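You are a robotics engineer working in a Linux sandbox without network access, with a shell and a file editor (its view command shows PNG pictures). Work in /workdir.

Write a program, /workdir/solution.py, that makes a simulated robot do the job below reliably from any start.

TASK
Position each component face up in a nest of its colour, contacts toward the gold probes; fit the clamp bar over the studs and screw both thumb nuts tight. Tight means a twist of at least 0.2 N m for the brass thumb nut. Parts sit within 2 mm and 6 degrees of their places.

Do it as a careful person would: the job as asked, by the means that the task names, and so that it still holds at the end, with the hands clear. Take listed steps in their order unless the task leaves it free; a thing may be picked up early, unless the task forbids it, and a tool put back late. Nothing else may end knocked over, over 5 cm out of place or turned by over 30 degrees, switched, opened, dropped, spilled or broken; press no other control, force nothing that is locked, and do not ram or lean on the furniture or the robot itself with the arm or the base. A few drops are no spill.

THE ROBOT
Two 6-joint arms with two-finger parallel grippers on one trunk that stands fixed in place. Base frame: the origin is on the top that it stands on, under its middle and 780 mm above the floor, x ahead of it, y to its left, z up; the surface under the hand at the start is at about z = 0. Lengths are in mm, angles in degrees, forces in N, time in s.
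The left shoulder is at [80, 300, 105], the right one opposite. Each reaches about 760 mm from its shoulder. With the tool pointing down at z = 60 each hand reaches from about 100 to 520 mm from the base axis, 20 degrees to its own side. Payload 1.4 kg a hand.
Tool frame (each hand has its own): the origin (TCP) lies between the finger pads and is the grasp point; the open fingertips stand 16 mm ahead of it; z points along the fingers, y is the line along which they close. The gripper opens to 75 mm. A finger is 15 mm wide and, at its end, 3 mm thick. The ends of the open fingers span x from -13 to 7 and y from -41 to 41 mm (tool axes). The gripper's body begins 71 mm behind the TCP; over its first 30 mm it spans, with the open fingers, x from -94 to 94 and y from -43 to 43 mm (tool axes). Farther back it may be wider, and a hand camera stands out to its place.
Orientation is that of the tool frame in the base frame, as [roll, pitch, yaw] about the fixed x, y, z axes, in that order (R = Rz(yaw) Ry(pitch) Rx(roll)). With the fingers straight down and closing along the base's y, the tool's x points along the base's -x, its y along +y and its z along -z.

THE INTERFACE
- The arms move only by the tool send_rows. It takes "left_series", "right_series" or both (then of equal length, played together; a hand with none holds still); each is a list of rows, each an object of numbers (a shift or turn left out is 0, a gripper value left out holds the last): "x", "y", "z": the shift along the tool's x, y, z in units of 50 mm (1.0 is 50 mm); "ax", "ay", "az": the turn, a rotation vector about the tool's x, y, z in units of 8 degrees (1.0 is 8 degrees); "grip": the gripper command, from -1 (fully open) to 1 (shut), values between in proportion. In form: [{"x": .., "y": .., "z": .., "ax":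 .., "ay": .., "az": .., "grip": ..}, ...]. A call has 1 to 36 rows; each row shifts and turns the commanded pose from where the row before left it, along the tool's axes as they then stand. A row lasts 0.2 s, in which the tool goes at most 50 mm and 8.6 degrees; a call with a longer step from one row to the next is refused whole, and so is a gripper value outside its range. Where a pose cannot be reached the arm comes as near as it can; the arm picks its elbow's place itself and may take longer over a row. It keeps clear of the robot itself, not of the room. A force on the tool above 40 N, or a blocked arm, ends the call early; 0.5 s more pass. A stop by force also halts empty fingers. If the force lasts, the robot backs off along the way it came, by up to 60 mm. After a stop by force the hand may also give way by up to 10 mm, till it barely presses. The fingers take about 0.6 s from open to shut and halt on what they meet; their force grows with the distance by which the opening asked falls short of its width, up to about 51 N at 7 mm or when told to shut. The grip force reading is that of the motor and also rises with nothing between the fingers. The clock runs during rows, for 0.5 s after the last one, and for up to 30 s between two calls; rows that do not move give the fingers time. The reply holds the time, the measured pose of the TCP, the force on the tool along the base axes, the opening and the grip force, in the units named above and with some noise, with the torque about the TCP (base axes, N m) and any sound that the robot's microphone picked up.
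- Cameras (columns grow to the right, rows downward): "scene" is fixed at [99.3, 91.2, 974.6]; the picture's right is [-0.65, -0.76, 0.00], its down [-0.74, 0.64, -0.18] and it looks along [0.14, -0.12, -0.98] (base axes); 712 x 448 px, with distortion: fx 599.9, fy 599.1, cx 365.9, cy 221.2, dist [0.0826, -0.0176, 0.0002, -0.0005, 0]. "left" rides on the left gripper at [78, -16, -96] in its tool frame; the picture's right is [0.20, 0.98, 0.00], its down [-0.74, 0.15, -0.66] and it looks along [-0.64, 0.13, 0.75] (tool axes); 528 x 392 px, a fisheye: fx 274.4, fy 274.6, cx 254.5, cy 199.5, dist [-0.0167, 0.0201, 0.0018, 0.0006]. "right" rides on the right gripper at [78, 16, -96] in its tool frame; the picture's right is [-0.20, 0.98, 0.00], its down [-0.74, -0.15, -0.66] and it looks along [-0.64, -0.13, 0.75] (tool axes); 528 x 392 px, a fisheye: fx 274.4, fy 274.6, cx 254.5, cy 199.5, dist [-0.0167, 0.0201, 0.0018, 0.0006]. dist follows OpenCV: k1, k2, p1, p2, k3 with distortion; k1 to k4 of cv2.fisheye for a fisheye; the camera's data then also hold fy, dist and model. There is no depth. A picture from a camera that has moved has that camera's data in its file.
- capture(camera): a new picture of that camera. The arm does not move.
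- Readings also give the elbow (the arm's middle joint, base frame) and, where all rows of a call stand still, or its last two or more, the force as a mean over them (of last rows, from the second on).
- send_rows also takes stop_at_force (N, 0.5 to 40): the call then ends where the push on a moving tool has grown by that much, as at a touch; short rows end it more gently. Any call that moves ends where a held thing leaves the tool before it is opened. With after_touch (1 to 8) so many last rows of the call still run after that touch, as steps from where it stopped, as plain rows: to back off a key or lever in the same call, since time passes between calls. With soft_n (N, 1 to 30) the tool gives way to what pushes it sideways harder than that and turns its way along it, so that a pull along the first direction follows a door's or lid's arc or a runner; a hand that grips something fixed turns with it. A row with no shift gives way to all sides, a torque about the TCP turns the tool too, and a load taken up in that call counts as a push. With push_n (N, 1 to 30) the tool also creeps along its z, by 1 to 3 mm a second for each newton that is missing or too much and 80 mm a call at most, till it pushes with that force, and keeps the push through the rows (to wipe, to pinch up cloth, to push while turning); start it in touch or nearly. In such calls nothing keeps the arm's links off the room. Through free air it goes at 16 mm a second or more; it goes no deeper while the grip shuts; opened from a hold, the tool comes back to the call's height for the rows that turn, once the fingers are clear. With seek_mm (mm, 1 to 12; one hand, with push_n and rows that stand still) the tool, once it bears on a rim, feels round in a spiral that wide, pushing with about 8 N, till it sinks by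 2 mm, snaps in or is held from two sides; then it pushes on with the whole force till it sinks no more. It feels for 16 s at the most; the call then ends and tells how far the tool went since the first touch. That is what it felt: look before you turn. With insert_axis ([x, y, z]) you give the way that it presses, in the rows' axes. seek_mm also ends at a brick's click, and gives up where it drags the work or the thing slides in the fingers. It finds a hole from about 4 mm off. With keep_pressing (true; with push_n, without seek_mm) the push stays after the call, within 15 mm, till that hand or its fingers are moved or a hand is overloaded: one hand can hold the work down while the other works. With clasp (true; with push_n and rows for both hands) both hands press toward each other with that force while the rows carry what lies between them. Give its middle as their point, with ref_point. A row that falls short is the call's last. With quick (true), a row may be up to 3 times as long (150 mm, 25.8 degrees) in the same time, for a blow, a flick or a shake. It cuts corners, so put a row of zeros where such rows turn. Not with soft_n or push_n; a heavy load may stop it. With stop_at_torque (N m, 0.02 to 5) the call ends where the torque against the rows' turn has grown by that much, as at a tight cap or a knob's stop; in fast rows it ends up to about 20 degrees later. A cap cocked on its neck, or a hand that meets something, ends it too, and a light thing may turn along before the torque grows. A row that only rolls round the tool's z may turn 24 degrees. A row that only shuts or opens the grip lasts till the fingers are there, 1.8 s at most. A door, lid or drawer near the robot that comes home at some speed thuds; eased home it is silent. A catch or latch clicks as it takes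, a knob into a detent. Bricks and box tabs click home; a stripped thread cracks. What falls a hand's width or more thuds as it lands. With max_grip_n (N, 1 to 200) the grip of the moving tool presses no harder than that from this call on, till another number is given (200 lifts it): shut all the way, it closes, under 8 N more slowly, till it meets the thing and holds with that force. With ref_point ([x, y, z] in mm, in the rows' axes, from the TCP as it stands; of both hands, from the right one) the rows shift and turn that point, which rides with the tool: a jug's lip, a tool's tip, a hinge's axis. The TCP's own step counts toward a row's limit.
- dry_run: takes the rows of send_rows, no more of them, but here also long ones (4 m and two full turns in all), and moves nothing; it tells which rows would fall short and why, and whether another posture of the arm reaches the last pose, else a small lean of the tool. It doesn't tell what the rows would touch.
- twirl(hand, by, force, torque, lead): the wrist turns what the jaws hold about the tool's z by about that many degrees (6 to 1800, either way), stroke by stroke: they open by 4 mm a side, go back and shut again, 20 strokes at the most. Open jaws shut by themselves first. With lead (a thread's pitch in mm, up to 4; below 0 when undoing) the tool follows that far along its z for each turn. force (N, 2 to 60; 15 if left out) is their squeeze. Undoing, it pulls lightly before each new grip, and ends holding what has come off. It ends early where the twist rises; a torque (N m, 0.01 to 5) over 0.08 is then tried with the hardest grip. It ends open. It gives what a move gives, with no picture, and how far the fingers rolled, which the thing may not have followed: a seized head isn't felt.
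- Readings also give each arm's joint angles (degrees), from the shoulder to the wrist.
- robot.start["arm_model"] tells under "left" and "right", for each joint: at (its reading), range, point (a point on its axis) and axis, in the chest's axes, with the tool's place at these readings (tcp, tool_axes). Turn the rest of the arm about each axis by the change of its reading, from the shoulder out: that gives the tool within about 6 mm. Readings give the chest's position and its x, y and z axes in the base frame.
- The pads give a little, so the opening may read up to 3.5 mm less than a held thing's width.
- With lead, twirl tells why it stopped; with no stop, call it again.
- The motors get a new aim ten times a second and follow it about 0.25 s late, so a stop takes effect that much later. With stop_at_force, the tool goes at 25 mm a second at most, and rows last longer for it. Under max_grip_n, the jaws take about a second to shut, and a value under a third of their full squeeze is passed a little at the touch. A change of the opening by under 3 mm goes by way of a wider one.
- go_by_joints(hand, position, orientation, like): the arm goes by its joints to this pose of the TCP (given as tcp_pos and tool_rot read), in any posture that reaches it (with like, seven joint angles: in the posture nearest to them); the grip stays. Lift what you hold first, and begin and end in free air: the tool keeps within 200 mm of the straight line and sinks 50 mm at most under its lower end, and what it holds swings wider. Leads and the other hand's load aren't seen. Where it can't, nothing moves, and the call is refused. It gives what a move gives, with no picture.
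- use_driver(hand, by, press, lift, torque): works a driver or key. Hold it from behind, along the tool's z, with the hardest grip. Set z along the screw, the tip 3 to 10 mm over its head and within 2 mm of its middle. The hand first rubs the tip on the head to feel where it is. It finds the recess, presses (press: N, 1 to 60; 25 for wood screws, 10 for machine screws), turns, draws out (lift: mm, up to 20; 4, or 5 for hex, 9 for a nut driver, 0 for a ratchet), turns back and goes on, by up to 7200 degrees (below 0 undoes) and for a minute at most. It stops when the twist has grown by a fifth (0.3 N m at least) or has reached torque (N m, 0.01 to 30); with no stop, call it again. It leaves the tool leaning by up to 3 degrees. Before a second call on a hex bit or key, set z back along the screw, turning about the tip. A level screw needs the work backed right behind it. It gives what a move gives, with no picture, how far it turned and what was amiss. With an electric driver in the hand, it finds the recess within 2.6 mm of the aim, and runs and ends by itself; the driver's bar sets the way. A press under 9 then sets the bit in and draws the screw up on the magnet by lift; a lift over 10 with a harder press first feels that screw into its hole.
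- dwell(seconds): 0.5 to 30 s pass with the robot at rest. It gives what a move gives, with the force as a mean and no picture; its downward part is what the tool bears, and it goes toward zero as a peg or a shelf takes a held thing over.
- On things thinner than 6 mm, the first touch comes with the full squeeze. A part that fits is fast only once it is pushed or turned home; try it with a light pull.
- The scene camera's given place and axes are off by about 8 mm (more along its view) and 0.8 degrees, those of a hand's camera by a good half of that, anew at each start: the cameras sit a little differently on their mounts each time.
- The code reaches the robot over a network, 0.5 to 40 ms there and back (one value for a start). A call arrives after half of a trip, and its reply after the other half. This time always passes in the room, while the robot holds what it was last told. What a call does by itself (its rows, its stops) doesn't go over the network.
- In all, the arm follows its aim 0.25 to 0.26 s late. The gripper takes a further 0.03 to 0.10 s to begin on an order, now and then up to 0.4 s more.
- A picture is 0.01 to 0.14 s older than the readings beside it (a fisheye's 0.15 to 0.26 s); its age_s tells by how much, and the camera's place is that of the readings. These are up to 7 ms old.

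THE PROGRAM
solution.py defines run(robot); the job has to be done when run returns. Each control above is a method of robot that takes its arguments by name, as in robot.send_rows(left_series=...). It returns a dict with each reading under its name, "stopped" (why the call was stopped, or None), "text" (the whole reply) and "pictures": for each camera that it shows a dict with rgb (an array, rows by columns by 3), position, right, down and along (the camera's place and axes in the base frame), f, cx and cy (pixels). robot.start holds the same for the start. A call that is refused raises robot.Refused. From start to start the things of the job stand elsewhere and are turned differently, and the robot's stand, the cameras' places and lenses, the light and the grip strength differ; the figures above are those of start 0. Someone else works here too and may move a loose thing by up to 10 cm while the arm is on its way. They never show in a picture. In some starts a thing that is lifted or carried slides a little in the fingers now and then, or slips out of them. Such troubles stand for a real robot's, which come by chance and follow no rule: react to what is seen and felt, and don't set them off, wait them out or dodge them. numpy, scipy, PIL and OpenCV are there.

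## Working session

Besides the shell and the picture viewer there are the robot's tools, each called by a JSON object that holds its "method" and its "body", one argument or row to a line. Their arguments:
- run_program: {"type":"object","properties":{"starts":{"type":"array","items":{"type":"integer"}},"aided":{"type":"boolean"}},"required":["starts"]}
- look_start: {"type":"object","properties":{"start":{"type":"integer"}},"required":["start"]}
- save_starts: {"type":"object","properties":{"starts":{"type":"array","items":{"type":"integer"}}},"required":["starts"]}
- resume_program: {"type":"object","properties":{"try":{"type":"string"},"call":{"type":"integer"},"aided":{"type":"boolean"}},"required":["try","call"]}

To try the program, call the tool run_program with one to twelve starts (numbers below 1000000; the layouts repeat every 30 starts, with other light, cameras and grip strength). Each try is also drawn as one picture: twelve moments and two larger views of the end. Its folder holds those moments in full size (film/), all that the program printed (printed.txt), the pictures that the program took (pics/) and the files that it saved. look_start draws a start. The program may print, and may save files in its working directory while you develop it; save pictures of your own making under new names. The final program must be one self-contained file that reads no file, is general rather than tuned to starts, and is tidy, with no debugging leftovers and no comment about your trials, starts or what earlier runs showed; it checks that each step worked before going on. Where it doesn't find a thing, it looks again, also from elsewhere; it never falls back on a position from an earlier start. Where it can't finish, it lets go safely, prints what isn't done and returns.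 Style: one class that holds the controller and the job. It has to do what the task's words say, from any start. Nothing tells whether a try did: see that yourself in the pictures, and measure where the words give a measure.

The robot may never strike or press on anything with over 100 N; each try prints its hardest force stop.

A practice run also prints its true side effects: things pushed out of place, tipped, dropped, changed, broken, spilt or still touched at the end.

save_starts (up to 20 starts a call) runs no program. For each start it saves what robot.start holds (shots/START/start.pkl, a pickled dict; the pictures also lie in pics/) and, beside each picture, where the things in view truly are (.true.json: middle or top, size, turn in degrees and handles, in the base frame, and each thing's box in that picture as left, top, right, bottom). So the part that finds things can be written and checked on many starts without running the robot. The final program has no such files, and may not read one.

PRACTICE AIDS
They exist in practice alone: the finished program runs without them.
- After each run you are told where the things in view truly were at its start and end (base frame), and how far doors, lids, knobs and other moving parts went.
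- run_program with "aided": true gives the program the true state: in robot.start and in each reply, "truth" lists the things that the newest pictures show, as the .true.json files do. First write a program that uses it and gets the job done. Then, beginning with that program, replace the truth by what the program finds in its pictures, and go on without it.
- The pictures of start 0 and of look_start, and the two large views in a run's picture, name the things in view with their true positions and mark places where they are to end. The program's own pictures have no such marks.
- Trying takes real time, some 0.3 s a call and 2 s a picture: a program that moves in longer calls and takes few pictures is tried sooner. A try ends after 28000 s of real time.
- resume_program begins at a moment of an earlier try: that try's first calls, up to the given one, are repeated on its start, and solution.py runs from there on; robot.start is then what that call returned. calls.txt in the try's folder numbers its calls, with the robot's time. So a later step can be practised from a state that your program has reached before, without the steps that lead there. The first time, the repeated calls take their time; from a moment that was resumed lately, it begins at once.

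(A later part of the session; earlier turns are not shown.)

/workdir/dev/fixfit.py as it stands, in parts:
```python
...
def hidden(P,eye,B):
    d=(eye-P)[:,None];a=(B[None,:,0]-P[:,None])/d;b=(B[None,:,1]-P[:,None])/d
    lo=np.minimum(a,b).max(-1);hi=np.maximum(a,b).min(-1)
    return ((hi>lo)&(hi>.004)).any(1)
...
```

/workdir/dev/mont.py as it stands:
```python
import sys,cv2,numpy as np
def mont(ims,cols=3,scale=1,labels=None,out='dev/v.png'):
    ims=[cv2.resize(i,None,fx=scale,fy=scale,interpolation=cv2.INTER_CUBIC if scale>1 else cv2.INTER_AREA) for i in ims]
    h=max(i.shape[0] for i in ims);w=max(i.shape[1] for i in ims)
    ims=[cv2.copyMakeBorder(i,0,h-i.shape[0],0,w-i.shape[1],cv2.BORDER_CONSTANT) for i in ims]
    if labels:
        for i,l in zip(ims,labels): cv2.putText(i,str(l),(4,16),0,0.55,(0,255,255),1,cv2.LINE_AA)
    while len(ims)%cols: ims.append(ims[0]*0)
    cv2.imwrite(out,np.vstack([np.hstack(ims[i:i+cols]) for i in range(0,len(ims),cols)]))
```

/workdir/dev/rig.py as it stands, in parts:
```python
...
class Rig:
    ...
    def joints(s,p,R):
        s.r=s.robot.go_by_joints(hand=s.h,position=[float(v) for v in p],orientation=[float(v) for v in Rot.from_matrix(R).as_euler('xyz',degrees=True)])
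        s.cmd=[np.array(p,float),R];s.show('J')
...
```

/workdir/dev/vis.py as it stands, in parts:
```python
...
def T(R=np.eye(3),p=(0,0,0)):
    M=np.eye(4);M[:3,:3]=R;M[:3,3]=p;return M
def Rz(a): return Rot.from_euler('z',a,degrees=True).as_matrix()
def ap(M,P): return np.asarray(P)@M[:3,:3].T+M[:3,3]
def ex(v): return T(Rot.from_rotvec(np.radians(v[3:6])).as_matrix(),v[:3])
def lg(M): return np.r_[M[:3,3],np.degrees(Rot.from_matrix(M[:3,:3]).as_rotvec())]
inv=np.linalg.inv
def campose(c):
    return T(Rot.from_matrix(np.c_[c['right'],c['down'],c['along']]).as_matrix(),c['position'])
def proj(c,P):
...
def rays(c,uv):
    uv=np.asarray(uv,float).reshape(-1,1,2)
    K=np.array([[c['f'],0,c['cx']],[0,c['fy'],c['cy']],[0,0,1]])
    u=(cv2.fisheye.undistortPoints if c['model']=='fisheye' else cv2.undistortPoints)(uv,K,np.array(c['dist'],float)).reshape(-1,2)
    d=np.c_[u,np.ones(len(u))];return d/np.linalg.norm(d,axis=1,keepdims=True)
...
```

View /workdir/dev/v.png

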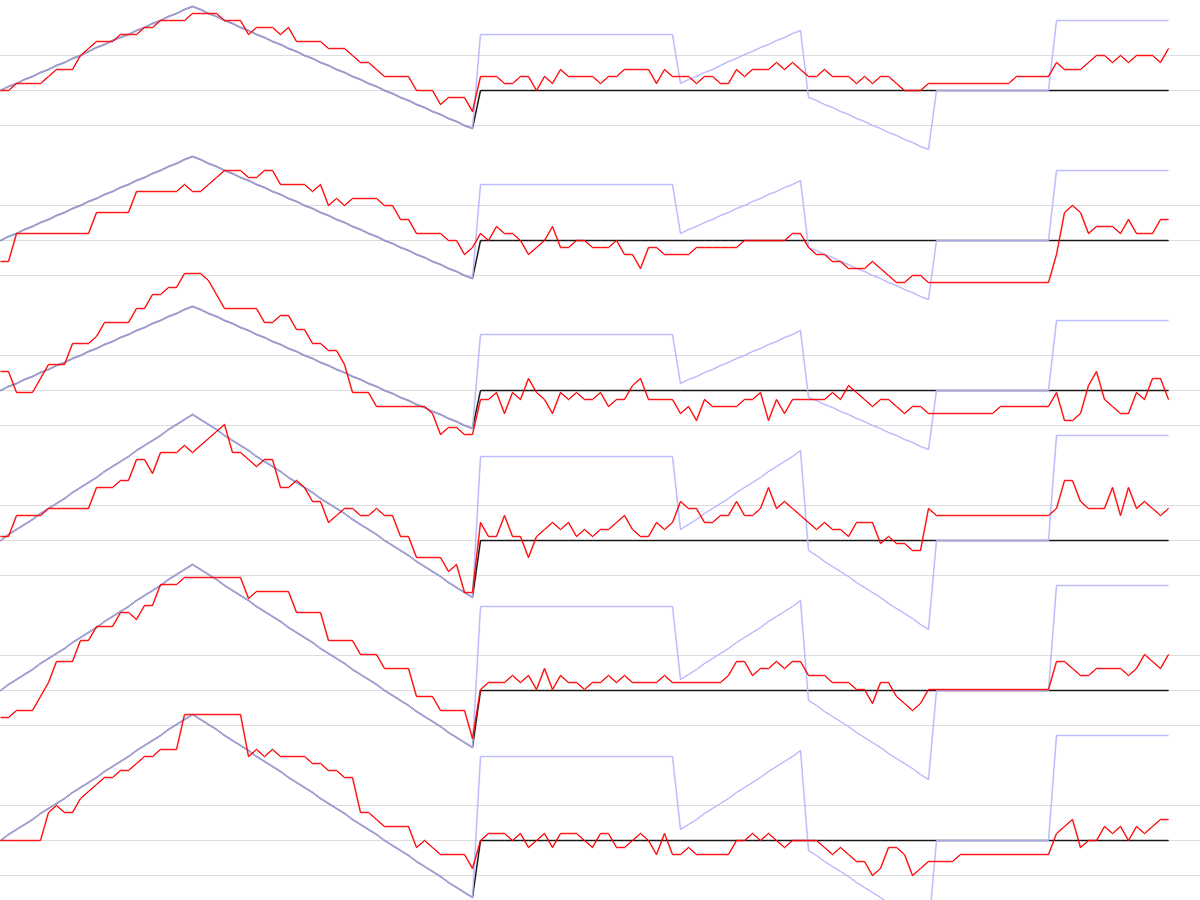

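```bash
cd /workdir/dev; cat > fing.py <<'EOF'
from vis import *
from mont import *
V=pickle.load(open('views2.pkl','rb'))
X0=ex(np.array([78.22,-16.11,-96.55,-34.36,-27.95,74.71]))
Xs={5:[2.2,6.2,3.5,-.4,.3,0],2:[-1.3,7.5,-3.3,-.1,-.3,-.1],16:[3.4,-3.3,-5,0,-.3,0]}
W=[e for e in V if e['st']==16 and e['tag']=='w'];W=[W[i] for i in (0,1,3,4)];c=W[0]['pic']
ws=[e['r']['left_gripper_width'] for e in W]
off=[(0,0),(756,0),(0,472),(756,472)]
obs={'tip':[(0,-1,296,41),(0,1,563,87),(1,-1,1104,50),(1,1,1272,78),(2,-1,388,527),(2,1,482,543),(3,1,1193,535),(3,-1,1187,535)],
'kink':[(0,-1,250,115),(0,1,600,160),(1,-1,1066,116),(1,1,1310,150),(2,-1,352,596),(2,1,518,613),(3,-1,1165,605),(3,1,1217,608)],
'outer':[(0,-1,104,228),(0,1,689,275),(1,-1,936,245),(1,1,1400,268),(2,-1,237,728),(2,1,604,735),(3,-1,1068,740),(3,1,1305,735)],
'outer2':[(0,-1,99,257),(1,-1,930,274),(2,-1,231,760)],
'inner':[(0,-1,196,278),(1,-1,1040,295),(2,-1,350,778)],
'bk':[(0,1,548,120),(1,1,1257,112),(2,1,470,575),(0,-1,299,80)]}
X=ex(np.array(Xs[16]))@X0
for k,o in obs.items():
    f=lambda p:np.concatenate([proj(c,ap(inv(X),[p[0],s*(ws[i]/2+p[1]),p[2]]))-((np.array([x,y])-off[i]+.5)/1.8-.5+[20,130]) for i,s,x,y in o])
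    r=least_squares(f,[0,0,0.]);print(k,r.x,r.fun.std())
for i,s,x,y in [(0,-1,296,100),(0,-1,264,300),(0,1,526,331),(0,1,548,120),(1,1,1234,332),(2,1,447,797),(0,1,648,329),(0,1,600,200),(0,1,575,120),(0,1,560,88)]:
    d=X[:3,:3]@rays(c,(np.array([x,y])-off[i]+.5)/1.8-.5+[20,130])[0];print(X[:3,3]+d*(s*ws[i]/2-X[1,3])/d[1])
EOF
python3 fing.py
```

```text
tip [ 6.2   1.61 14.34] 0.7624783483306588
kink [  4.8    7.42 -14.15] 2.1228890478861038
outer [  2.18  25.78 -50.21] 6.409619495103361
outer2 [  7.26  24.57 -62.63] 0.3343129092399936
inner [ 10.7    4.47 -64.17] 0.34609111781524865
bk [-4.54  0.26 11.45] 0.7377216526693153
[ -8.76 -37.5    6.83]
[-38.81 -37.5  -41.  ]
[-42.85  37.5  -40.27]
[-4.19 37.5  10.63]
[-42.65  22.5  -41.38]
[-37.18  12.   -42.46]
[ 12.    37.5  -66.63]
[  8.29  37.5  -31.7 ]
[ 8.67 37.5  -3.99]
[ 6.96 37.5  12.42]
```

```bash
cd /workdir/dev; cat > fing.py <<'EOF'
from vis import *
from mont import *
V=pickle.load(open('views2.pkl','rb'))
X0=ex(np.array([78.22,-16.11,-96.55,-34.36,-27.95,74.71]))
Xk={5:[2.2,6.2,3.5,-.4,.3,0],2:[-1.3,7.5,-3.3,-.1,-.3,-.1],16:[3.4,-3.3,-5,0,-.3,0]}
FG=np.array([[7,0,15],[7,2.2,15],[-4,2.2,13],[-4,0,13],[8,0,-12],[7,7.5,-12],[-19,7,-10],[-20,0,-10],[9,0,-58],[7,25,-56],[-38,18,-42],[-41,0,-42.]])
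def verts(G,w,s): return (G+[0,w/2,0])*[1,s,1]
def sil(c,X,G,w):
    out=[]
    for s in (-1,1):
        uv=proj(c,ap(inv(X),verts(G,w,s)));P=ap(inv(X),verts(G,w,s));pl=(P[:,:2]/P[:,2:]).astype(np.float32)
        for o in (0,4):
            h=cv2.convexHull(pl[o:o+8],returnPoints=False).ravel()+o
            for a,b in zip(h,np.roll(h,-1)):
                if a//4==b//4 and a>3: continue
                n=max(1,int(np.linalg.norm(uv[a]-uv[b])/(2 if max(a,b)<4 else 5)))
                for t in (np.arange(n)+.5)/n:
                    if o==0 or (t if b>a else 1-t)<.85: out.append((s,a,b,t))
    return np.array(out)
def pts(G,w,S,dt=0):
    a,b=S[:,1].astype(int),S[:,2].astype(int);t=S[:,3:]+dt
    P=G[a]*(1-t)+G[b]*t+[0,w/2,0];P[:,1]*=S[:,0];return P
def meas(c,X,G,w,rng):
    S=sil(c,X,G,w);uv=proj(c,ap(inv(X),pts(G,w,S)));t=proj(c,ap(inv(X),pts(G,w,S,.01)))-uv;t/=np.linalg.norm(t,axis=1,keepdims=True);n=np.c_[t[:,1],-t[:,0]]
    s=np.arange(-rng-1.5,rng+1.51,.5);img=cv2.GaussianBlur(c['rgb'].astype(np.float32).mean(2),(0,0),.7)
    q=(uv[:,None]+s[None,:,None]*n[:,None]).astype(np.float32);pr=cv2.remap(img,q[...,0],q[...,1],cv2.INTER_CUBIC)
    sc=pr[:,4:]-pr[:,:-4];s=s[2:-2];j=np.argmax(sc[:,1:-1],1)+1;a=np.arange(len(j));y0,y1,y2=sc[a,j-1],sc[a,j],sc[a,j+1]
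    off=s[j]+.25*(y0-y2)/np.minimum(y0-2*y1+y2,-1e-6);ok=(y1>8)&(y1>=y0)&(y1>=y2)
    return S[ok],(uv+off[:,None]*n)[ok],n[ok]
V=[e for e in V if e['r']['left_gripper_width']>10]
sts=list(Xk);x=np.r_[FG.ravel(),np.ravel(list(Xk.values()))];x0=x.copy()
sg=np.ones((12,3))*3;sg[[0,3,4,7,8,11],1]=.05;sg[8:,2]=.2;sg=np.r_[sg.ravel(),[.3,.3,1.,.1,.1,.1]*3]
for rng in (10,8,5,3,2,2):
    G=x[:36].reshape(12,3)
    for e in V:
        e['w']=e['r']['left_gripper_width'];e['fm']=meas(e['pic'],ex(x[36:].reshape(3,6)[sts.index(e['st'])])@X0,G,e['w'],rng)
    Dd=[]
    for st in sts:
        W=[e for e in V if e['st']==st];Dd.append([np.concatenate([e['fm'][k] for e in W]) for k in range(3)]+[np.concatenate([[e['w']]*len(e['fm'][0]) for e in W])])
    def f(x):
        G=x[:36].reshape(12,3);out=[]
        for (S,q,n,w),xx in zip(Dd,x[36:].reshape(3,6)):
            P=pts(G,0,S);P[:,1]+=S[:,0]*w/2;out.append(((proj(V[0]['pic'],ap(inv(ex(xx)@X0),P))-q)*n).sum(1))
        r=np.concatenate(out);k=rng/8
        return np.r_[np.sign(r)*np.sqrt(np.log1p((r/k)**2))*.5,(x-x0)/sg],r
    x=least_squares(lambda x:f(x)[0],x,max_nfev=25).x;print(np.median(np.abs(f(x)[1])))
G=x[:36].reshape(12,3);print(G.round(1).tolist(),x[36:].reshape(3,6))
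ims=[]
for e in V[::len(V)//6][:6]:
    im=cv2.resize((255*(e['pic']['rgb'][...,::-1]/255)**.55).astype(np.uint8),None,fx=2,fy=2);X=ex(x[36:].reshape(3,6)[sts.index(e['st'])])@X0
    for u in proj(e['pic'],ap(inv(X),pts(G,e['w'],sil(e['pic'],X,G,e['w'])))): cv2.circle(im,tuple(np.round(u*2+.5).astype(int).tolist()),1,(0,0,255),-1)
    ims.append(im[260:680,100:820])
mont(ims[:4],2,out='v.png')
EOF
time python3 fing.py
```

```text
0.31314443798855585
0.29321319480626784
0.24311002778808705
0.21045332852324
0.1942722211895349
0.18991787199841575
[[5.9, 0.1, 13.9], [6.4, 2.7, 14.5], [-4.0, 2.2, 13.0], [-4.6, 0.1, 13.8], [4.7, 0.0, -12.1], [6.5, 7.6, -13.3], [-19.0, 7.0, -10.0], [-18.9, 0.3, -1.4], [9.7, -0.0, -58.0], [6.6, 25.4, -56.0], [-38.0, 18.0, -42.0], [-45.9, 0.3, -42.0]] [[ 2.57  6.53  4.12 -0.51  0.4   0.42]
 [-1.17  6.94 -4.48 -0.09 -0.26 -0.63]
 [ 3.   -3.08 -5.33 -0.13 -0.46  0.11]]
real	0m8.521s
user	0m14.942s
sys	0m0.155s
```

View /workdir/dev/v.png

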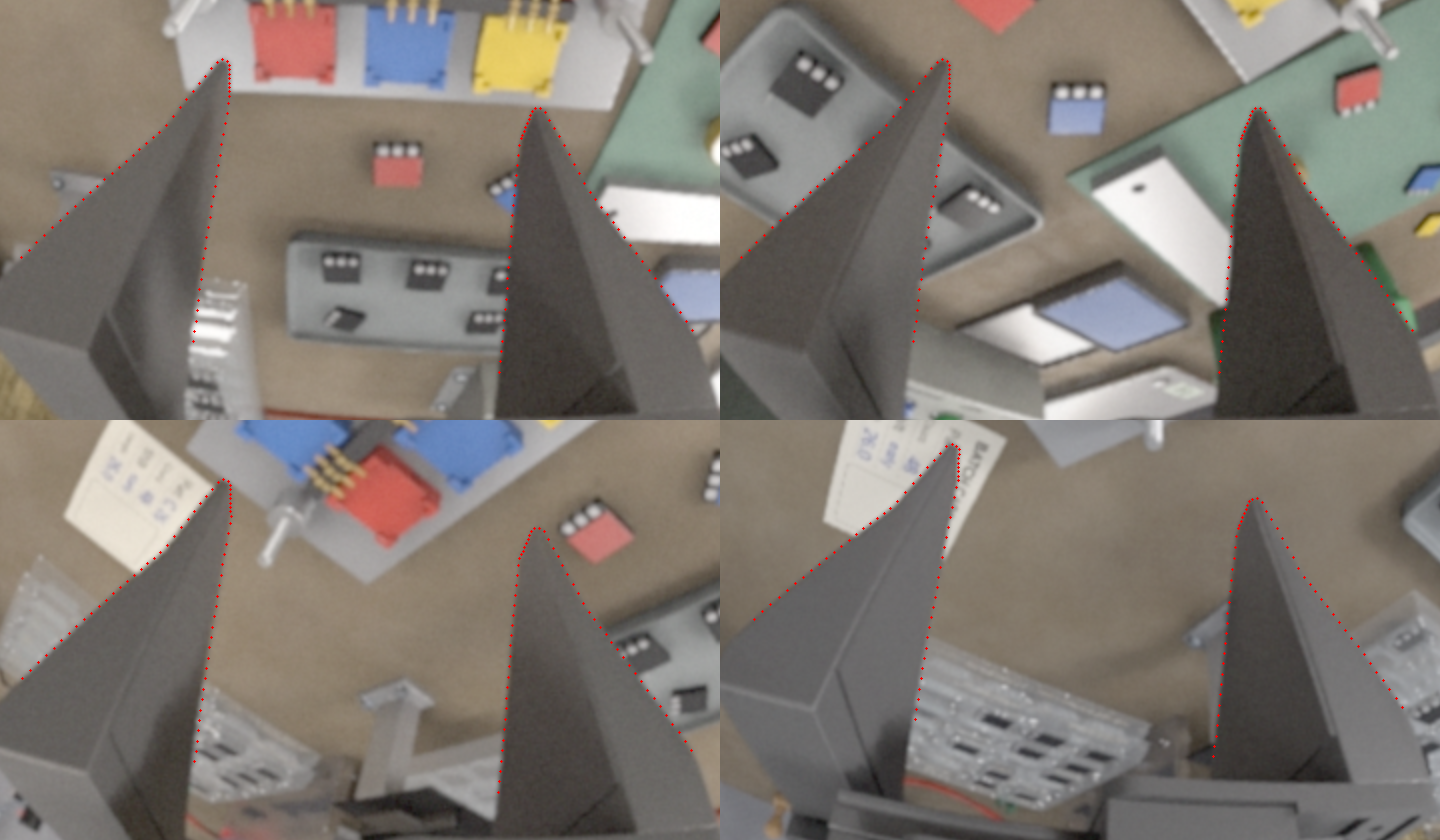

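```bash
cd /workdir/dev; cat > v1.py <<'EOF'
from fixfit import *
from mont import *
L=pickle.load(open('../runs/003_start5/log.pkl','rb'))
D={t:r['pictures']['left'] for t,r,c in L}
z=lambda t,x,y,r=45:cv2.copyMakeBorder(D[t]['rgb'],50,50,50,50,0)[y+50-r:y+50+r,x+50-r:x+50+r,::-1].copy()
mont([z('o',226,108),z('p',202,85),z('r',192,40),z('s',300,100),z('r',119,141),z('p',250,150)],3,5,out='v.png')
EOF
python3 v1.py
```

```text
(no output)
```

View /workdir/dev/v.png

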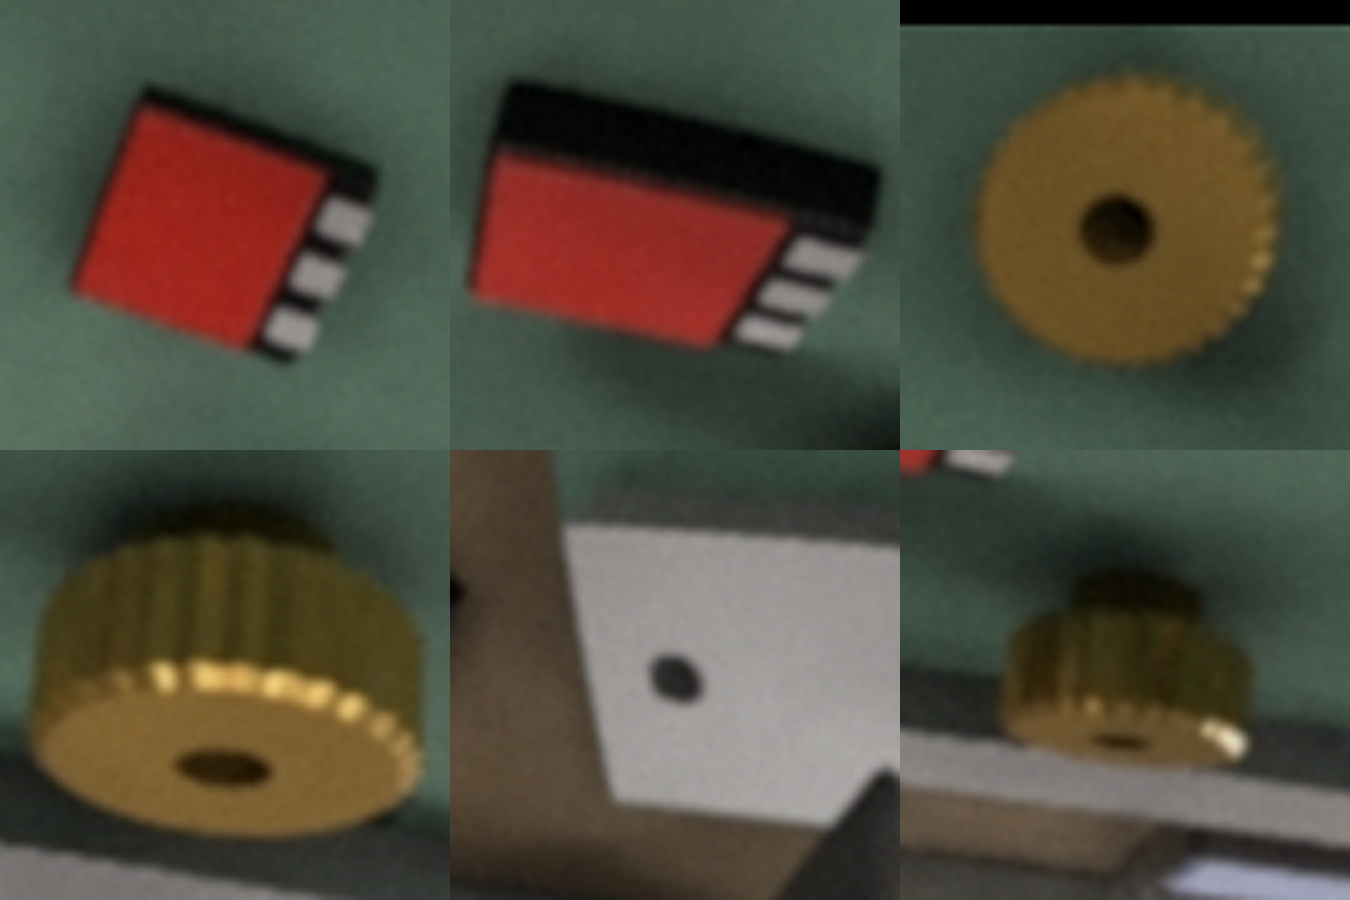

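```bash
cd /workdir/dev; cat > v1.py <<'EOF'
from vis import *
import json
out={}
for i in range(20):
    s=pickle.load(open(f'../shots/{i}/start.pkl','rb'));c=s['pictures']['scene']
    h=cv2.cvtColor(cv2.GaussianBlur(c['rgb'],(0,0),.8).astype(np.float32)/255,cv2.COLOR_RGB2HSV)
    for t in json.load(open(f'../shots/{i}/pics/000_scene.true.json'))['things']:
        if 'box' in t and t['name'].split()[0] in('red','blue','yellow','brass','clamp') and 'bin' not in t['name']:
            l,tp,r,b=t['box'];x,y=(l+r)//2,(tp+b)//2
            if 'nut' in t['name']: x+=(r-l)//4
            v=h[y,x].copy();v[0]=(v[0]+60)%360-60
            out.setdefault(t['name'],[]).append(v)
    u=proj(c,ap(inv(campose(c)),[95,-30,0])).astype(int);out.setdefault('table',[]).append(h[u[1],u[0]])
for k,v in out.items(): print(k,np.percentile(v,[0,10,50,90,100],axis=0).T.round(2).tolist())
EOF
python3 v1.py
cat > pf.py <<'EOF'
from fixfit import *
from scipy.special import erf
V=pickle.load(open('views2.pkl','rb'))
L=pickle.load(open('../runs/003_start5/log.pkl','rb'))
D={t:r['pictures']['left'] for t,r,c in L}
def pfit(c,M,g,gamma,free=False,sig0=1.1):
    for it in range(3):
        ol=proj(c,ap(M,[[13.5*a,14.5*b,6] for a,b in((1,1),(1,-1),(-1,-1),(-1,1))]))
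        m=np.zeros(c['rgb'].shape[:2],np.uint8);cv2.fillConvexPoly(m,ol.round().astype(np.int32),1)
        px=np.argwhere(m)[:,::-1];I=(c['rgb'][px[:,1],px[:,0]]/255.)**gamma
        R=[rays(c,px+d) for d in((0,0),(1,0),(0,1))]
        def hit(M,r):
            A=inv(M);d=r@A[:3,:3].T;return A[:2,3]+d[:,:2]*((6-A[2,3])/d[:,2:])
        u0=hit(M,R[0]);sc=np.hypot(hit(M,R[1])-u0,hit(M,R[2])-u0)
        def f(x):
            a,y0,y1,cw,c1,c0,bw,bl=g+(x[7:] if free else 0)
            uv=hit(M@ex(x[:6]),R[0]);s=sc*x[6]*1.414
            band=lambda k,lo,hi:.5*(erf((uv[:,k]-lo)/s[:,k])-erf((uv[:,k]-hi)/s[:,k]))
            lab=band(0,-a,a)*band(1,y0,y1);con=sum(band(0,p-cw,p+cw) for p in(-7,0,7))*band(1,c0,c1)
            o=[band(0,bw,99),band(0,-99,-bw),band(1,bl,99)*band(0,-bw,bw),band(1,-99,-bl)*band(0,-bw,bw)]
            B=np.c_[np.ones(len(uv)),lab,lab[:,None]*uv,con,np.array(o).T,o[0]*uv[:,1],o[1]*uv[:,1],o[2]*uv[:,0],o[3]*uv[:,0]]
            r=(I-B@np.linalg.lstsq(B,I,rcond=None)[0]).ravel()/I.std()
            return np.r_[r,x[7:]*[0,0,0,0,0,.3,3,3]] if free else r
        r=least_squares(f,np.r_[np.zeros(6),sig0,np.zeros(8 if free else 0)],max_nfev=20);M=M@ex(r.x[:6])
    return M,r.x[6],(g+r.x[7:] if free else 0),r.fun.std()
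g=np.array([11.2,-6.8,12.2,2.2,-8,-13,12,13])
if __name__=='__main__':
  for t,(x,y),p,yaw in (('o',(226,108),[274,287,4],166),('n',(231,85),[274,287,4],166),('o',(437,106),[243,405,4],142),('d',(240,230),[380,152,0],-81)):
    c=D[t];M=inv(campose(c))@T(Rz(yaw+1),np.array(p)+[0,0,7]);M[:3,3]=rays(c,[x,y])[0]*np.linalg.norm(ap(M,[0,0,6]))-M[:3,2]*6
    for gm in (1,2.2):
        M2,s,gg,e=pfit(c,M,g,gm);M2,s,gg,e=pfit(c,M2,g,gm,True);print(t,gm,lg(campose(c)@M2@T(Rz(-yaw))),round(s,2),gg,round(e,3))
EOF
python3 pf.py
```

```text
red component [[1.49, 1.9, 2.98, 4.49, 7.02], [0.61, 0.68, 0.72, 0.77, 0.79], [0.33, 0.49, 0.6, 0.7, 0.84]]
blue component [[33.33, 220.58, 221.71, 223.04, 225.0], [0.15, 0.59, 0.68, 0.72, 0.74], [0.24, 0.39, 0.54, 0.64, 0.75]]
yellow component [[41.64, 44.12, 45.82, 50.49, 52.17], [0.55, 0.71, 0.79, 0.83, 0.86], [0.42, 0.5, 0.72, 0.83, 0.97]]
clamp bar [[-60.0, -1.5, 126.0, 240.86, 270.0], [0.01, 0.02, 0.03, 0.15, 0.16], [0.21, 0.5, 0.64, 0.81, 0.92]]
brass thumb nut [[36.59, 37.33, 39.37, 42.26, 47.46], [0.47, 0.53, 0.58, 0.63, 0.64], [0.3, 0.38, 0.51, 0.68, 0.91]]
table [[30.0, 31.1, 33.76, 41.53, 50.0], [0.16, 0.24, 0.32, 0.4, 0.43], [0.23, 0.27, 0.32, 0.38, 0.42]]
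o 1 [278.01 278.83   7.66  -1.27  -1.5    1.55] 1.28 [ 11.34  -7.74  12.22   2.2   -8.72 -13.28  11.57  12.9 ] 0.136
o 2.2 [278.83 278.65   6.53  -2.54  -2.46   1.44] 1.25 [ 11.07  -7.49  12.     1.85  -9.08 -13.59  11.6   13.03] 0.092
n 1 [278.7  277.5    7.12  -1.28  -2.11   1.85] 1.21 [ 11.41  -7.82  12.26   2.26  -8.68 -13.35  11.79  12.95] 0.114
n 2.2 [278.95 277.39   6.81  -2.6   -2.09   1.74] 1.17 [ 11.1   -7.45  11.94   1.83  -8.99 -13.44  11.82  12.98] 0.07
o 1 [242.95 396.16   5.89   1.11  -1.74   1.29] 1.12 [ 11.18  -8.3   11.09   2.18  -8.96 -13.19  11.57  12.89] 0.133
o 2.2 [243.27 396.73   6.7   -5.62   5.68   3.61] 1.1 [ 10.85  -6.83  14.82   1.83  -8.28 -13.31  11.59  12.94] 0.099
d 1 [383.11 145.6    4.34  -2.27   4.94   1.86] 1.15 [ 11.52  -7.61  13.17   2.24  -8.93 -15.17  11.81  12.98] 0.072
d 2.2 [381.9  145.46   5.18  -1.28   0.94   2.14] 1.25 [ 11.21  -5.95  12.87   1.77  -7.96 -12.1   11.93  12.99] 0.058
```

```bash
mkdir -p /workdir/src && cd /workdir/src && cat > a_base.py <<'EOF'
"""Seat six components in the test fixture, fit the clamp bar and tighten both thumb nuts.

Lengths are in mm and angles in degrees. A pose is a 4 x 4 matrix in the world frame: the base
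frame, tied to where the scene camera shows the fixture. Each hand is calibrated against the
fixture and its own fingers, and every grasp and fit is then guided by that hand's camera.
A thing's own frame has its origin in the middle of its underside.
"""
import itertools
from types import SimpleNamespace as Record

import cv2
import numpy as np
from numpy.linalg import inv, norm
from scipy.optimize import least_squares
from scipy.spatial.transform import Rotation
from scipy.special import erf

# The fixture: x runs through the studs, the probes stand along y = 0.
PLATE = np.array([92.0, 52.0, 16.0])        # half length, half width, top
NEST = np.array([15.4, 16.5])               # half sizes of a nest block
NEST_FLOOR, GUIDE_TOP = 24.0, 27.4
NESTS = [(x, y) for x in (-42.0, 0.0, 42.0) for y in (-22.3, 22.3)]
STUD_X, COLLAR_TOP, STUD_TOP = 76.0, 30.0, 57.0

# The loose parts: half length, half width, top. A component's contacts lie toward its -y.
SIZE = {"component": np.array([12.0, 13.0, 6.0]),
        "bar": np.array([88.0, 20.0, 10.0]),
        "nut": np.array([13.0, 13.0, 17.0])}
HUB_RADIUS, HUB_HEIGHT, HOLE_RADIUS = 7.5, 6.0, 3.2

# Colours: range of hue, least saturation, and a typical RGB value.
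COLOURS = {"red": (-20, 15, 0.45, (170, 48, 42)),
           "yellow": (40, 62, 0.6, (200, 162, 40)),
           "blue": (205, 240, 0.4, (45, 80, 155)),
           "brass": (30, 62, 0.5, (150, 118, 60))}

# The +y finger of a shut gripper, in tool axes: three cross-sections from the tip upward.
FINGER = np.array([[5.9, 0, 13.9], [6.4, 2.7, 14.5], [-4.0, 2.2, 13.0], [-4.6, 0, 13.8],
                   [4.7, 0, -12.1], [6.5, 7.6, -13.3], [-19.0, 7.0, -10.0], [-18.9, 0.3, -1.4],
                   [9.7, 0, -58.0], [6.6, 25.4, -56.0], [-38.0, 18.0, -42.0], [-45.9, 0.3, -42.0]])
TIP = 14.5                                  # fingertips ahead of the TCP
FULL_OPENING = 75.0
UP = np.array([0.0, 0.0, 1.0])


class Trouble(Exception):
    """A step did not work out."""


# ------------------------------------------------------------------------------- geometry

def pose(x=0.0, y=0.0, z=0.0, rx=0.0, ry=0.0, rz=0.0):
    """The pose with this shift and rotation vector."""
    result = np.eye(4)
    result[:3, :3] = cv2.Rodrigues(np.radians([rx, ry, rz]))[0]
    result[:3, 3] = x, y, z
    return result


def unpose(frame):
    """Shift and rotation vector of a pose."""
    return np.r_[frame[:3, 3], Rotation.from_matrix(frame[:3, :3]).as_rotvec(degrees=True)]


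def apply(frame, points):
    return np.asarray(points, float) @ frame[:3, :3].T + frame[:3, 3]


def unit(vectors):
    return vectors / (norm(vectors, axis=-1, keepdims=True) + 1e-12)


def wrap(angle):
    return (angle + 180) % 360 - 180


def yaw_of(frame):
    return np.degrees(np.arctan2(frame[1, 0], frame[0, 0]))


def tilt_of(frame):
    return np.degrees(np.arccos(np.clip(frame[2, 2], -1, 1)))


def between(start, end, share):
    return start @ pose(*unpose(inv(start) @ end) * share)


def corners(size):
    return np.array(list(itertools.product((-size[0], size[0]), (-size[1], size[1]), (0, size[2]))))


def circle(count):
    angles = np.arange(count) * 2 * np.pi / count
    return np.c_[np.cos(angles), np.sin(angles), np.zeros(count)]


def refine(residuals, found, prior, spread, noise, rounds=3):
    """Robust Gauss-Newton steps on a pose that is expected within spread of prior."""
    spread = np.asarray(spread, float)
    for _ in range(rounds):
        now = residuals(found)
        slope = np.array([residuals(found @ pose(*step)) - now for step in np.eye(6) * 0.02]) / 0.02
        weighted = slope / (noise ** 2 + now ** 2) * min(1.0, 50 / max(len(now), 1))
        pull = weighted @ now + unpose(inv(prior) @ found) / spread ** 2
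        found = found @ pose(*-np.linalg.solve(weighted @ slope.T + np.diag(spread ** -2), pull))
    return found


# -------------------------------------------------------------------------------- cameras

def given_pose(picture):
    """The camera's pose as the robot reports it."""
    frame = pose(*picture["position"])
    axes = np.c_[picture["right"], picture["down"], picture["along"]]
    frame[:3, :3] = Rotation.from_matrix(axes).as_matrix()
    return frame


def make_view(picture, frame, balance=1.0):
    """A picture with its pose, its linear light and a mask of the pixels that show the room."""
    rgb = (np.asarray(picture["rgb"]) / 255 * balance).astype(np.float32)
    free = np.zeros(rgb.shape[:2], np.uint8)
    free[4:-4, 4:-4] = 1
    return Record(lens=picture, pose=frame, rgb=rgb, light=rgb ** 2.2, free=free)


def pixels(view, points):
    """Where world points appear in the picture."""
    lens, k = view.lens, view.lens["dist"]
    x, y, z = np.moveaxis(apply(inv(view.pose), points), -1, 0)
    if lens["model"] == "fisheye":
        radius = np.hypot(x, y) + 1e-9
        angle = np.arctan2(radius, z)
        scale = angle * np.polyval([k[3], k[2], k[1], k[0], 1], angle ** 2) / radius
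        u, v = x * scale, y * scale
    else:
        x, y = x / z, y / z
        square = x * x + y * y
        scale = np.polyval([k[4], k[1], k[0], 1], square)
        u = x * scale + 2 * k[2] * x * y + k[3] * (square + 2 * x * x)
        v = y * scale + 2 * k[3] * x * y + k[2] * (square + 2 * y * y)
    return np.stack([lens["f"] * u + lens["cx"], lens["fy"] * v + lens["cy"]], -1)


def rays(view, spots):
    """World directions of the lines of sight through pixels."""
    lens = view.lens
    matrix = np.array([[lens["f"], 0, lens["cx"]], [0, lens["fy"], lens["cy"]], [0, 0, 1]])
    model = cv2.fisheye if lens["model"] == "fisheye" else cv2
    flat = model.undistortPoints(np.array(spots, float).reshape(-1, 1, 2), matrix,
                                 np.array(lens["dist"], float)).reshape(-1, 2)
    return np.c_[flat, np.ones(len(flat))] @ view.pose[:3, :3].T


def on_plane(view, directions, plane):
    """Where lines of sight meet the z = 0 plane of a pose, in that pose's x and y."""
    eye = apply(inv(plane), view.pose[:3, 3])
    directions = directions @ plane[:3, :3]
    return eye[:2] - directions[:, :2] * (eye[2] / np.minimum(directions[:, 2:], -1e-3))


def sample(image, spots):
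    """Interpolated values of an image at pixels."""
    spots = np.asarray(spots, np.float32)
    grid = spots.reshape(len(spots), -1, 2)
    values = cv2.remap(image, grid[..., 0], grid[..., 1], cv2.INTER_LINEAR)
    return values.reshape(spots.shape[:-1] + image.shape[2:])


def plane_grid(half_x, half_y, step):
    x, y = np.meshgrid(np.arange(-half_x, half_x + step / 2, step),
                       np.arange(-half_y, half_y + step / 2, step))
    return np.stack([x, y, np.zeros_like(x)], -1)


def masked(view, solids, margin=3):
    """The view without the pixels that these convex solids cover."""
    free = view.free.copy()
    for points in solids:
        points = (points[:, None] + points[None]).reshape(-1, 3) / 2
        hull = cv2.convexHull(np.round(pixels(view, points)).astype(np.int32))
        cv2.fillConvexPoly(free, hull, 0)
        cv2.polylines(free, [hull], True, 0, 2 * margin)
    return Record(**{**vars(view), "free": free})


def colour_mask(rgb, colour):
    low, high, least, _ = COLOURS[colour]
    hue, saturation, value = cv2.split(cv2.cvtColor(cv2.GaussianBlur(rgb, (0, 0), 0.7),
                                                    cv2.COLOR_RGB2HSV))
    return (((hue - low) % 360 < high - low) & (saturation > least) & (value > 0.12)).astype(np.uint8)


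# ------------------------------------------------------------------------------- outlines
# An outline is a set of edge points in a thing's frame, each with the edge's direction, the
# direction out of the thing, and the colour weights that fall across it (zeros: any change).

def outline(points, along, outward, weights=(0, 0, 0)):
    return np.stack(np.broadcast_arrays(points, along, outward, weights), 1).astype(float)


def flat_outline(points, outward, weights=(0, 0, 0)):
    return outline(points, np.cross(outward, UP), outward, weights)


def rectangle(centre, half, shares, weights=(0, 0, 0)):
    """Outline of a level rectangle, with points at these shares of each half side."""
    sides = [(np.array(out), np.cross(out, UP)) for out in ((1, 0, 0), (-1, 0, 0), (0, 1, 0), (0, -1, 0))]
    return np.concatenate([
        flat_outline(centre + (out + np.outer(shares, along)) * [half[0], half[1], 0], out, weights)
        for out, along in sides])


def chroma(colour):
    """Colour weights that give this colour a high value and any grey none."""
    typical = (np.array(COLOURS[colour][3]) / 255) ** 2.2
    return unit(typical - typical.mean())


def edge_pixels(view, frame, edges):
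    """Pixels of an outline, and its outward normals in the picture."""
    points, along, outward, _ = np.moveaxis(edges, 1, 0)
    spots = pixels(view, apply(frame, points))
    normals = unit(pixels(view, apply(frame, points + 0.1 * along)) - spots)[:, ::-1] * [1, -1]
    side = ((pixels(view, apply(frame, points + 0.1 * outward)) - spots) * normals).sum(1)
    return spots, normals * np.sign(side)[:, None]


def wall_width(view, frame, edges, height):
    """How many pixels wide the wall under each edge point shows; below 0 where it is hidden."""
    spots, normals = edge_pixels(view, frame, edges)
    return ((pixels(view, apply(frame, edges[:, 0] - height * UP)) - spots) * normals).sum(1)


def find_edges(view, spots, normals, weights, reach):
    """Offsets along the normals to the strongest edge within reach, and which are real edges."""
    steps = np.arange(-reach - 1.5, reach + 1.6, 0.5)
    lines = spots[:, None] + steps[:, None] * normals[:, None]
    across = (normals[:, ::-1] * [1, -1])[:, None]
    smooth = cv2.GaussianBlur(view.light, (0, 0), 0.7)
    profile = sum(sample(smooth, lines + shift * across) for shift in (-1, 0, 1)) / 3
    fall, steps = profile[:, :-4] - profile[:, 4:], steps[3:-3]
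    score = np.where(weights.any(1)[:, None], (fall * weights[:, None]).sum(-1), norm(fall, axis=-1))
    before, here, after = score[:, :-2], score[:, 1:-1], score[:, 2:]
    strength = here / np.sqrt(profile[:, 3:-3].mean(-1) + 0.005) * ((here >= before) & (here >= after))
    best = np.arange(len(spots)), np.argmax(strength * np.exp(-0.5 * (steps / reach) ** 2), 1)
    bend = np.minimum((before - 2 * here + after)[best], -1e-9)
    return steps[best[1]] + np.clip(0.25 * (before - after)[best] / bend, -1, 1), strength[best] > 0.035


def fit_outline(view, edges_at, prior, spread, reaches=(8, 4, 2)):
    """Fit a pose to the picture's edges. Gives it with the share and number of points that agree."""
    found = prior
    for reach in reaches:
        edges = edges_at(found)
        spots, normals = edge_pixels(view, found, edges)
        shown = sample(view.free, spots) > 0 if len(edges) else np.zeros(0, bool)
        if shown.sum() < 12:
            return prior, 0.0, 0
        edges, spots, normals = edges[shown], spots[shown], normals[shown]
        offsets, real = find_edges(view, spots, normals, edges[:, 3], reach)
        points, seen, normals = edges[real, 0], (spots + offsets[:, None] * normals)[real], normals[real]

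        def residuals(frame):
            return ((pixels(view, apply(frame, points)) - seen) * normals).sum(1)

        found = refine(residuals, found, prior, spread, reach / 5)
    agree = int((np.abs(residuals(found)) < 0.9).sum())
    return found, agree / shown.sum(), agree


# -------------------------------------------------------------------------------- fingers

def finger_solids(opening):
    """The fingers as four convex pieces, in tool axes."""
    return [(FINGER[first:first + 8] + [0, opening / 2, 0]) * [1, side, 1]
            for side in (-1, 1) for first in (0, 4)]


def finger_outline(view, tool, opening):
    pieces = []
    for solid in finger_solids(opening):
        seen = apply(inv(view.pose) @ tool, solid)
        hull = cv2.convexHull((seen[:, :2] / seen[:, 2:]).astype(np.float32), returnPoints=False).ravel()
        for a, b in zip(hull, np.roll(hull, -1)):
            if a // 4 != b // 4 or solid[[a, b], 2].min() > 0:
                count = int(norm(solid[b] - solid[a]) / 2.5) + 2
                points = solid[a] + np.outer((np.arange(count) + 0.5) / count, solid[b] - solid[a])
                points = points[points[:, 2] > -40]
                pieces.append(outline(points, unit(solid[b] - solid[a]), unit(points - solid.mean(0)),
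                                      -unit(np.ones(3))))
    return np.concatenate(pieces)


def fit_mount(view, opening):
    """The camera's true pose in the tool frame, from a view posed at its nominal place there."""
    edges = finger_outline(view, np.eye(4), opening)
    normals = edge_pixels(view, np.eye(4), edges)[1]
    shifts = np.array(list(itertools.product(np.arange(-15, 15.1, 1.5), repeat=3)))
    spots = pixels(view, edges[:, 0] + shifts[:, None])
    smooth = cv2.GaussianBlur(view.rgb, (0, 0), 1.0)
    rise = sample(smooth, spots + 2.5 * normals) - sample(smooth, spots - 2.5 * normals)
    start = pose(*shifts[np.clip(rise, -0.03, 0.08).sum((1, 2)).argmax()])
    tool, share, _ = fit_outline(view, lambda frame: finger_outline(view, frame, opening), start,
                                 [5, 5, 5, 0.3, 0.3, 0.3], (6, 3, 2))
    return inv(tool) @ view.pose, share


# -------------------------------------------------------------------------------- fixture

def blobs(view, colour, height):
    """Patches of a colour as they would lie at this height: centre, short and long side, fill."""
    mask = colour_mask(view.rgb, colour) & view.free
    width = 5 if view.lens["model"] == "fisheye" else 3
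    mask = cv2.morphologyEx(mask, cv2.MORPH_OPEN, np.ones((width, width), np.uint8))
    found = []
    for contour in cv2.findContours(mask, cv2.RETR_EXTERNAL, cv2.CHAIN_APPROX_NONE)[0]:
        rim = contour[:, 0] + 0.5 * unit(contour[:, 0] - contour[:, 0].mean(0))
        rim = on_plane(view, rays(view, rim), pose(z=height)).astype(np.float32)
        centre, sides, _ = cv2.minAreaRect(rim)
        found.append(Record(colour=colour, centre=np.array(centre), short=min(sides), long=max(sides),
                            fill=cv2.contourArea(rim) / max(sides[0] * sides[1], 1), contour=contour))
    return found


def spot_fixture(view):
    """The fixture's rough pose from the pattern of its nests (up to a half turn), or None."""
    centres = np.array([blob.centre for colour in ("red", "yellow", "blue")
                        for blob in blobs(view, colour, NEST_FLOOR) if 22 < blob.short and blob.long < 52])
    nests, best, least = np.array(NESTS) @ [1, 1j], None, 30.0
    centres = centres.reshape(-1, 2) @ [1, 1j]
    for a, b in itertools.permutations(centres, 2):
        for first, second in itertools.combinations(nests, 2):
            turn = (b - a) / (second - first)
            if abs(abs(turn) - 1) < 0.15:
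                middle = a - turn * first
                miss = np.abs((middle + turn * nests)[:, None] - centres).min(1).clip(max=10).sum()
                if miss < least:
                    best, least = pose(middle.real, middle.imag, rz=np.angle(turn, deg=True)), miss
    return best


def nest_colours(view, fixture):
    floors = [pixels(view, apply(fixture @ pose(x, y, NEST_FLOOR), plane_grid(9, 9, 3))) for x, y in NESTS]
    masks = {colour: colour_mask(view.rgb, colour) for colour in ("red", "yellow", "blue")}
    return [max(masks, key=lambda colour: sample(masks[colour], floor).sum()) for floor in floors]


def white_balance(view, fixture):
    """Channel gains that make the fixture's plate grey."""
    points = rectangle(PLATE[2] * UP, (78, 46), np.linspace(-1, 1, 15))[:, 0]
    colours = sample(cv2.blur(view.rgb, (3, 3)), pixels(view, apply(fixture, points))) + 1e-3
    return np.clip(np.median(colours.mean(1, keepdims=True) / colours, 0), 0.8, 1.25)


def behind_boxes(points, eye, boxes):
    """Which points are hidden from the eye by boxes, each a lowest and a highest corner."""
    crossings = (np.asarray(boxes, float)[None] - points[:, None, None]) / (eye - points + 1e-9)[:, None, None]
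    enter, leave = crossings.min(2).max(-1), crossings.max(2).min(-1)
    return ((leave > enter) & (leave > 0.004)).any(1)


def box(x, y, bottom, size):
    return [[x - size[0], y - size[1], bottom], [x + size[0], y + size[1], bottom + size[2]]]


def fixture_outline(view, frame, colours, loaded):
    """The clear edges of the plate and the nests; loaded lists the boxes of what is on them."""
    def uncluttered(edges, height):
        wall = wall_width(view, frame, edges, height)
        return edges[(wall < 0) | (wall > 4)]

    pieces = [uncluttered(rectangle(PLATE[2] * UP, PLATE, np.linspace(-0.95, 0.95, 26)), PLATE[2])]
    boxes = [box(0, 0, PLATE[2], (60, 4, 11))] + list(loaded)
    for side in (-1, 1):
        boxes += [box(side * STUD_X, 0, 0, (9, 9, COLLAR_TOP + 1)), box(side * STUD_X, 0, 0, (5, 5, STUD_TOP))]
    for (x, y), colour in zip(NESTS, colours):
        boxes += [box(x, y, 0, (*NEST, NEST_FLOOR)), box(x, 0, 25, (9, 10, 4))]
        for height, shares in ((NEST_FLOOR, np.linspace(-0.36, 0.36, 7)), (GUIDE_TOP, (-0.85, -0.75, 0.75, 0.85))):
            pieces.append(uncluttered(rectangle((x, y, height), NEST, shares, chroma(colour)), height - PLATE[2]))
    edges = np.concatenate(pieces)
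    eye = apply(inv(frame), view.pose[:3, 3])
    return edges[~behind_boxes(edges[:, 0] + 0.05 * edges[:, 2], eye, boxes)]

EOF
cd ../dev && cat > t1.py <<'EOF'
import sys,pickle,json,time;sys.path.insert(0,'../src')
from a_base import *
np.set_printoptions(precision=2,suppress=True,linewidth=200)
def readpose(r,h):
    f=pose(*r[h+'_tcp_pos']);f[:3,:3]=Rotation.from_euler('xyz',r[h+'_tool_rot'],degrees=True).as_matrix();return f
if __name__=='__main__':
  for i in range(20):
    s=pickle.load(open(f'../shots/{i}/start.pkl','rb'));c=s['pictures']['scene']
    v=make_view(c,given_pose(c));F=spot_fixture(v)
    t=[t for t in json.load(open(f'../shots/{i}/pics/000_scene.true.json'))['things'] if t['name']=='test fixture'][0]
    o=[]
    for h in('left','right'):
        c=s['pictures'][h];X=inv(readpose(s,h))@given_pose(c);m,sh=fit_mount(make_view(c,X),75);o+=[unpose(m@inv(X))[:3].round(1),round(sh,2)]
    print(i,F[:2,3]-t['centre'][:2],round((yaw_of(F)-t['yaw']+90)%180-90,1),''.join(k[0] for k in nest_colours(v,F)),white_balance(v,F),*o)
EOF
time python3 t1.py
```

```text
0 [ 13.47 -17.45] 0.5 rbbyyr [1.06 1.   0.94] [-0.3 -1.9  3.5] 0.75 [-3.2  1.9  7.2] 0.5
1 [ 12.95 -24.5 ] -0.2 ryybbr [1.09 0.98 0.94] [-4.3  7.6 -2.9] 0.83 [ 6.7 -4.4 -2.3] 0.72
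2 [ 1.95 -8.3 ] 1.2 rbbyyr [1.02 1.   0.99] [-0.7  7.4 -4.6] 0.75 [ 1.4 -3.3 -6.1] 0.63
3 [8.67 6.13] -0.2 rbbyyr [0.96 0.99 1.05] [-4.9 -4.1 -0.2] 0.82 [-2.9 -1.2 -3.3] 0.73
4 [ 7.48 -4.63] -0.1 rbbyyr [1.1  1.   0.92] [-7.2  1.2  8.4] 0.76 [ 1.   4.5 -3.1] 0.59
5 [ 5.34 -2.45] -0.6 ryybbr [0.98 1.01 1.01] [2.8 6.5 3.6] 0.68 [ 5.3 -4.4 -8.4] 0.78
6 [-3.46 -2.82] -0.8 rbbyyr [1.   1.01 0.99] [-1.6 -1.6 -2.4] 0.67 [1.6 2.  3.5] 0.76
7 [-16.93 -21.76] 0.2 ryybbr [0.99 1.   1.01] [-6.7  1.4  2.3] 0.77 [ 1.7 -9.2  3.6] 0.64
8 [  0.86 -12.61] 1.2 rbbyyr [0.98 0.99 1.03] [  3.9  -1.2 -12.5] 0.68 [0.4 1.7 1.7] 0.48
9 [ 7.18 15.06] 0.3 ryybbr [1.02 1.02 0.96] [-3.1 -0.9 -1.6] 0.85 [-3.4 -3.1  7.3] 0.59
10 [  0.26 -10.51] -0.1 rbbyyr [0.98 1.02 1.01] [ 1.7  1.9 11.5] 0.42 [ 6.5  8.1 -2.5] 0.65
11 [-1.93  0.14] -0.6 rbbyyr [1.01 1.   0.99] [-3.9  2.4 -1.3] 0.8 [-5.  -4.  -3.5] 0.61
12 [3.26 7.88] -0.8 rbbyyr [1.01 1.01 0.98] [-8.   2.9  1.5] 0.75 [0.  2.4 3. ] 0.71
13 [2.89 1.3 ] -0.5 rbbyyr [1.04 1.02 0.95] [-1.5 -3.5 -0.7] 0.73 [ 3.3 -0.1 -4.4] 0.81
14 [-16.08  -9.01] -0.2 rbbyyr [0.98 1.   1.01] [ 1.6  0.2 -1.2] 0.51 [ 0.9  0.9 -2.9] 0.81
15 [-3.99  0.74] 0.1 ryybbr [0.93 1.   1.09] [ 0.5 -0.8 -6.6] 0.84 [ 0.2  1.2 -4.4] 0.64
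16 [ 3.66 -5.84] 1.0 ryybbr [1.   1.01 0.99] [ 2.5 -3.5 -5.8] 0.79 [-7.4  0.   7.8] 0.78
17 [16.28 15.13] -0.1 rbbyyr [0.99 1.01 1.  ] [  8.6   0.8 -10.6] 0.8 [-2.9 -0.6 -3.3] 0.72
18 [16.2   2.07] 0.1 ryybbr [0.97 1.01 1.02] [ 0.5  1.8 -1. ] 0.62 [  3.7  -3.7 -10.4] 0.82
19 [ 0.29 -0.46] -1.2 ryybbr [1.   1.01 0.99] [ 2.1 -3.4 -1.6] 0.76 [-1.7 -2.  -2.1] 0.75
real	0m6.194s
user	0m5.708s
sys	0m0.772s
```

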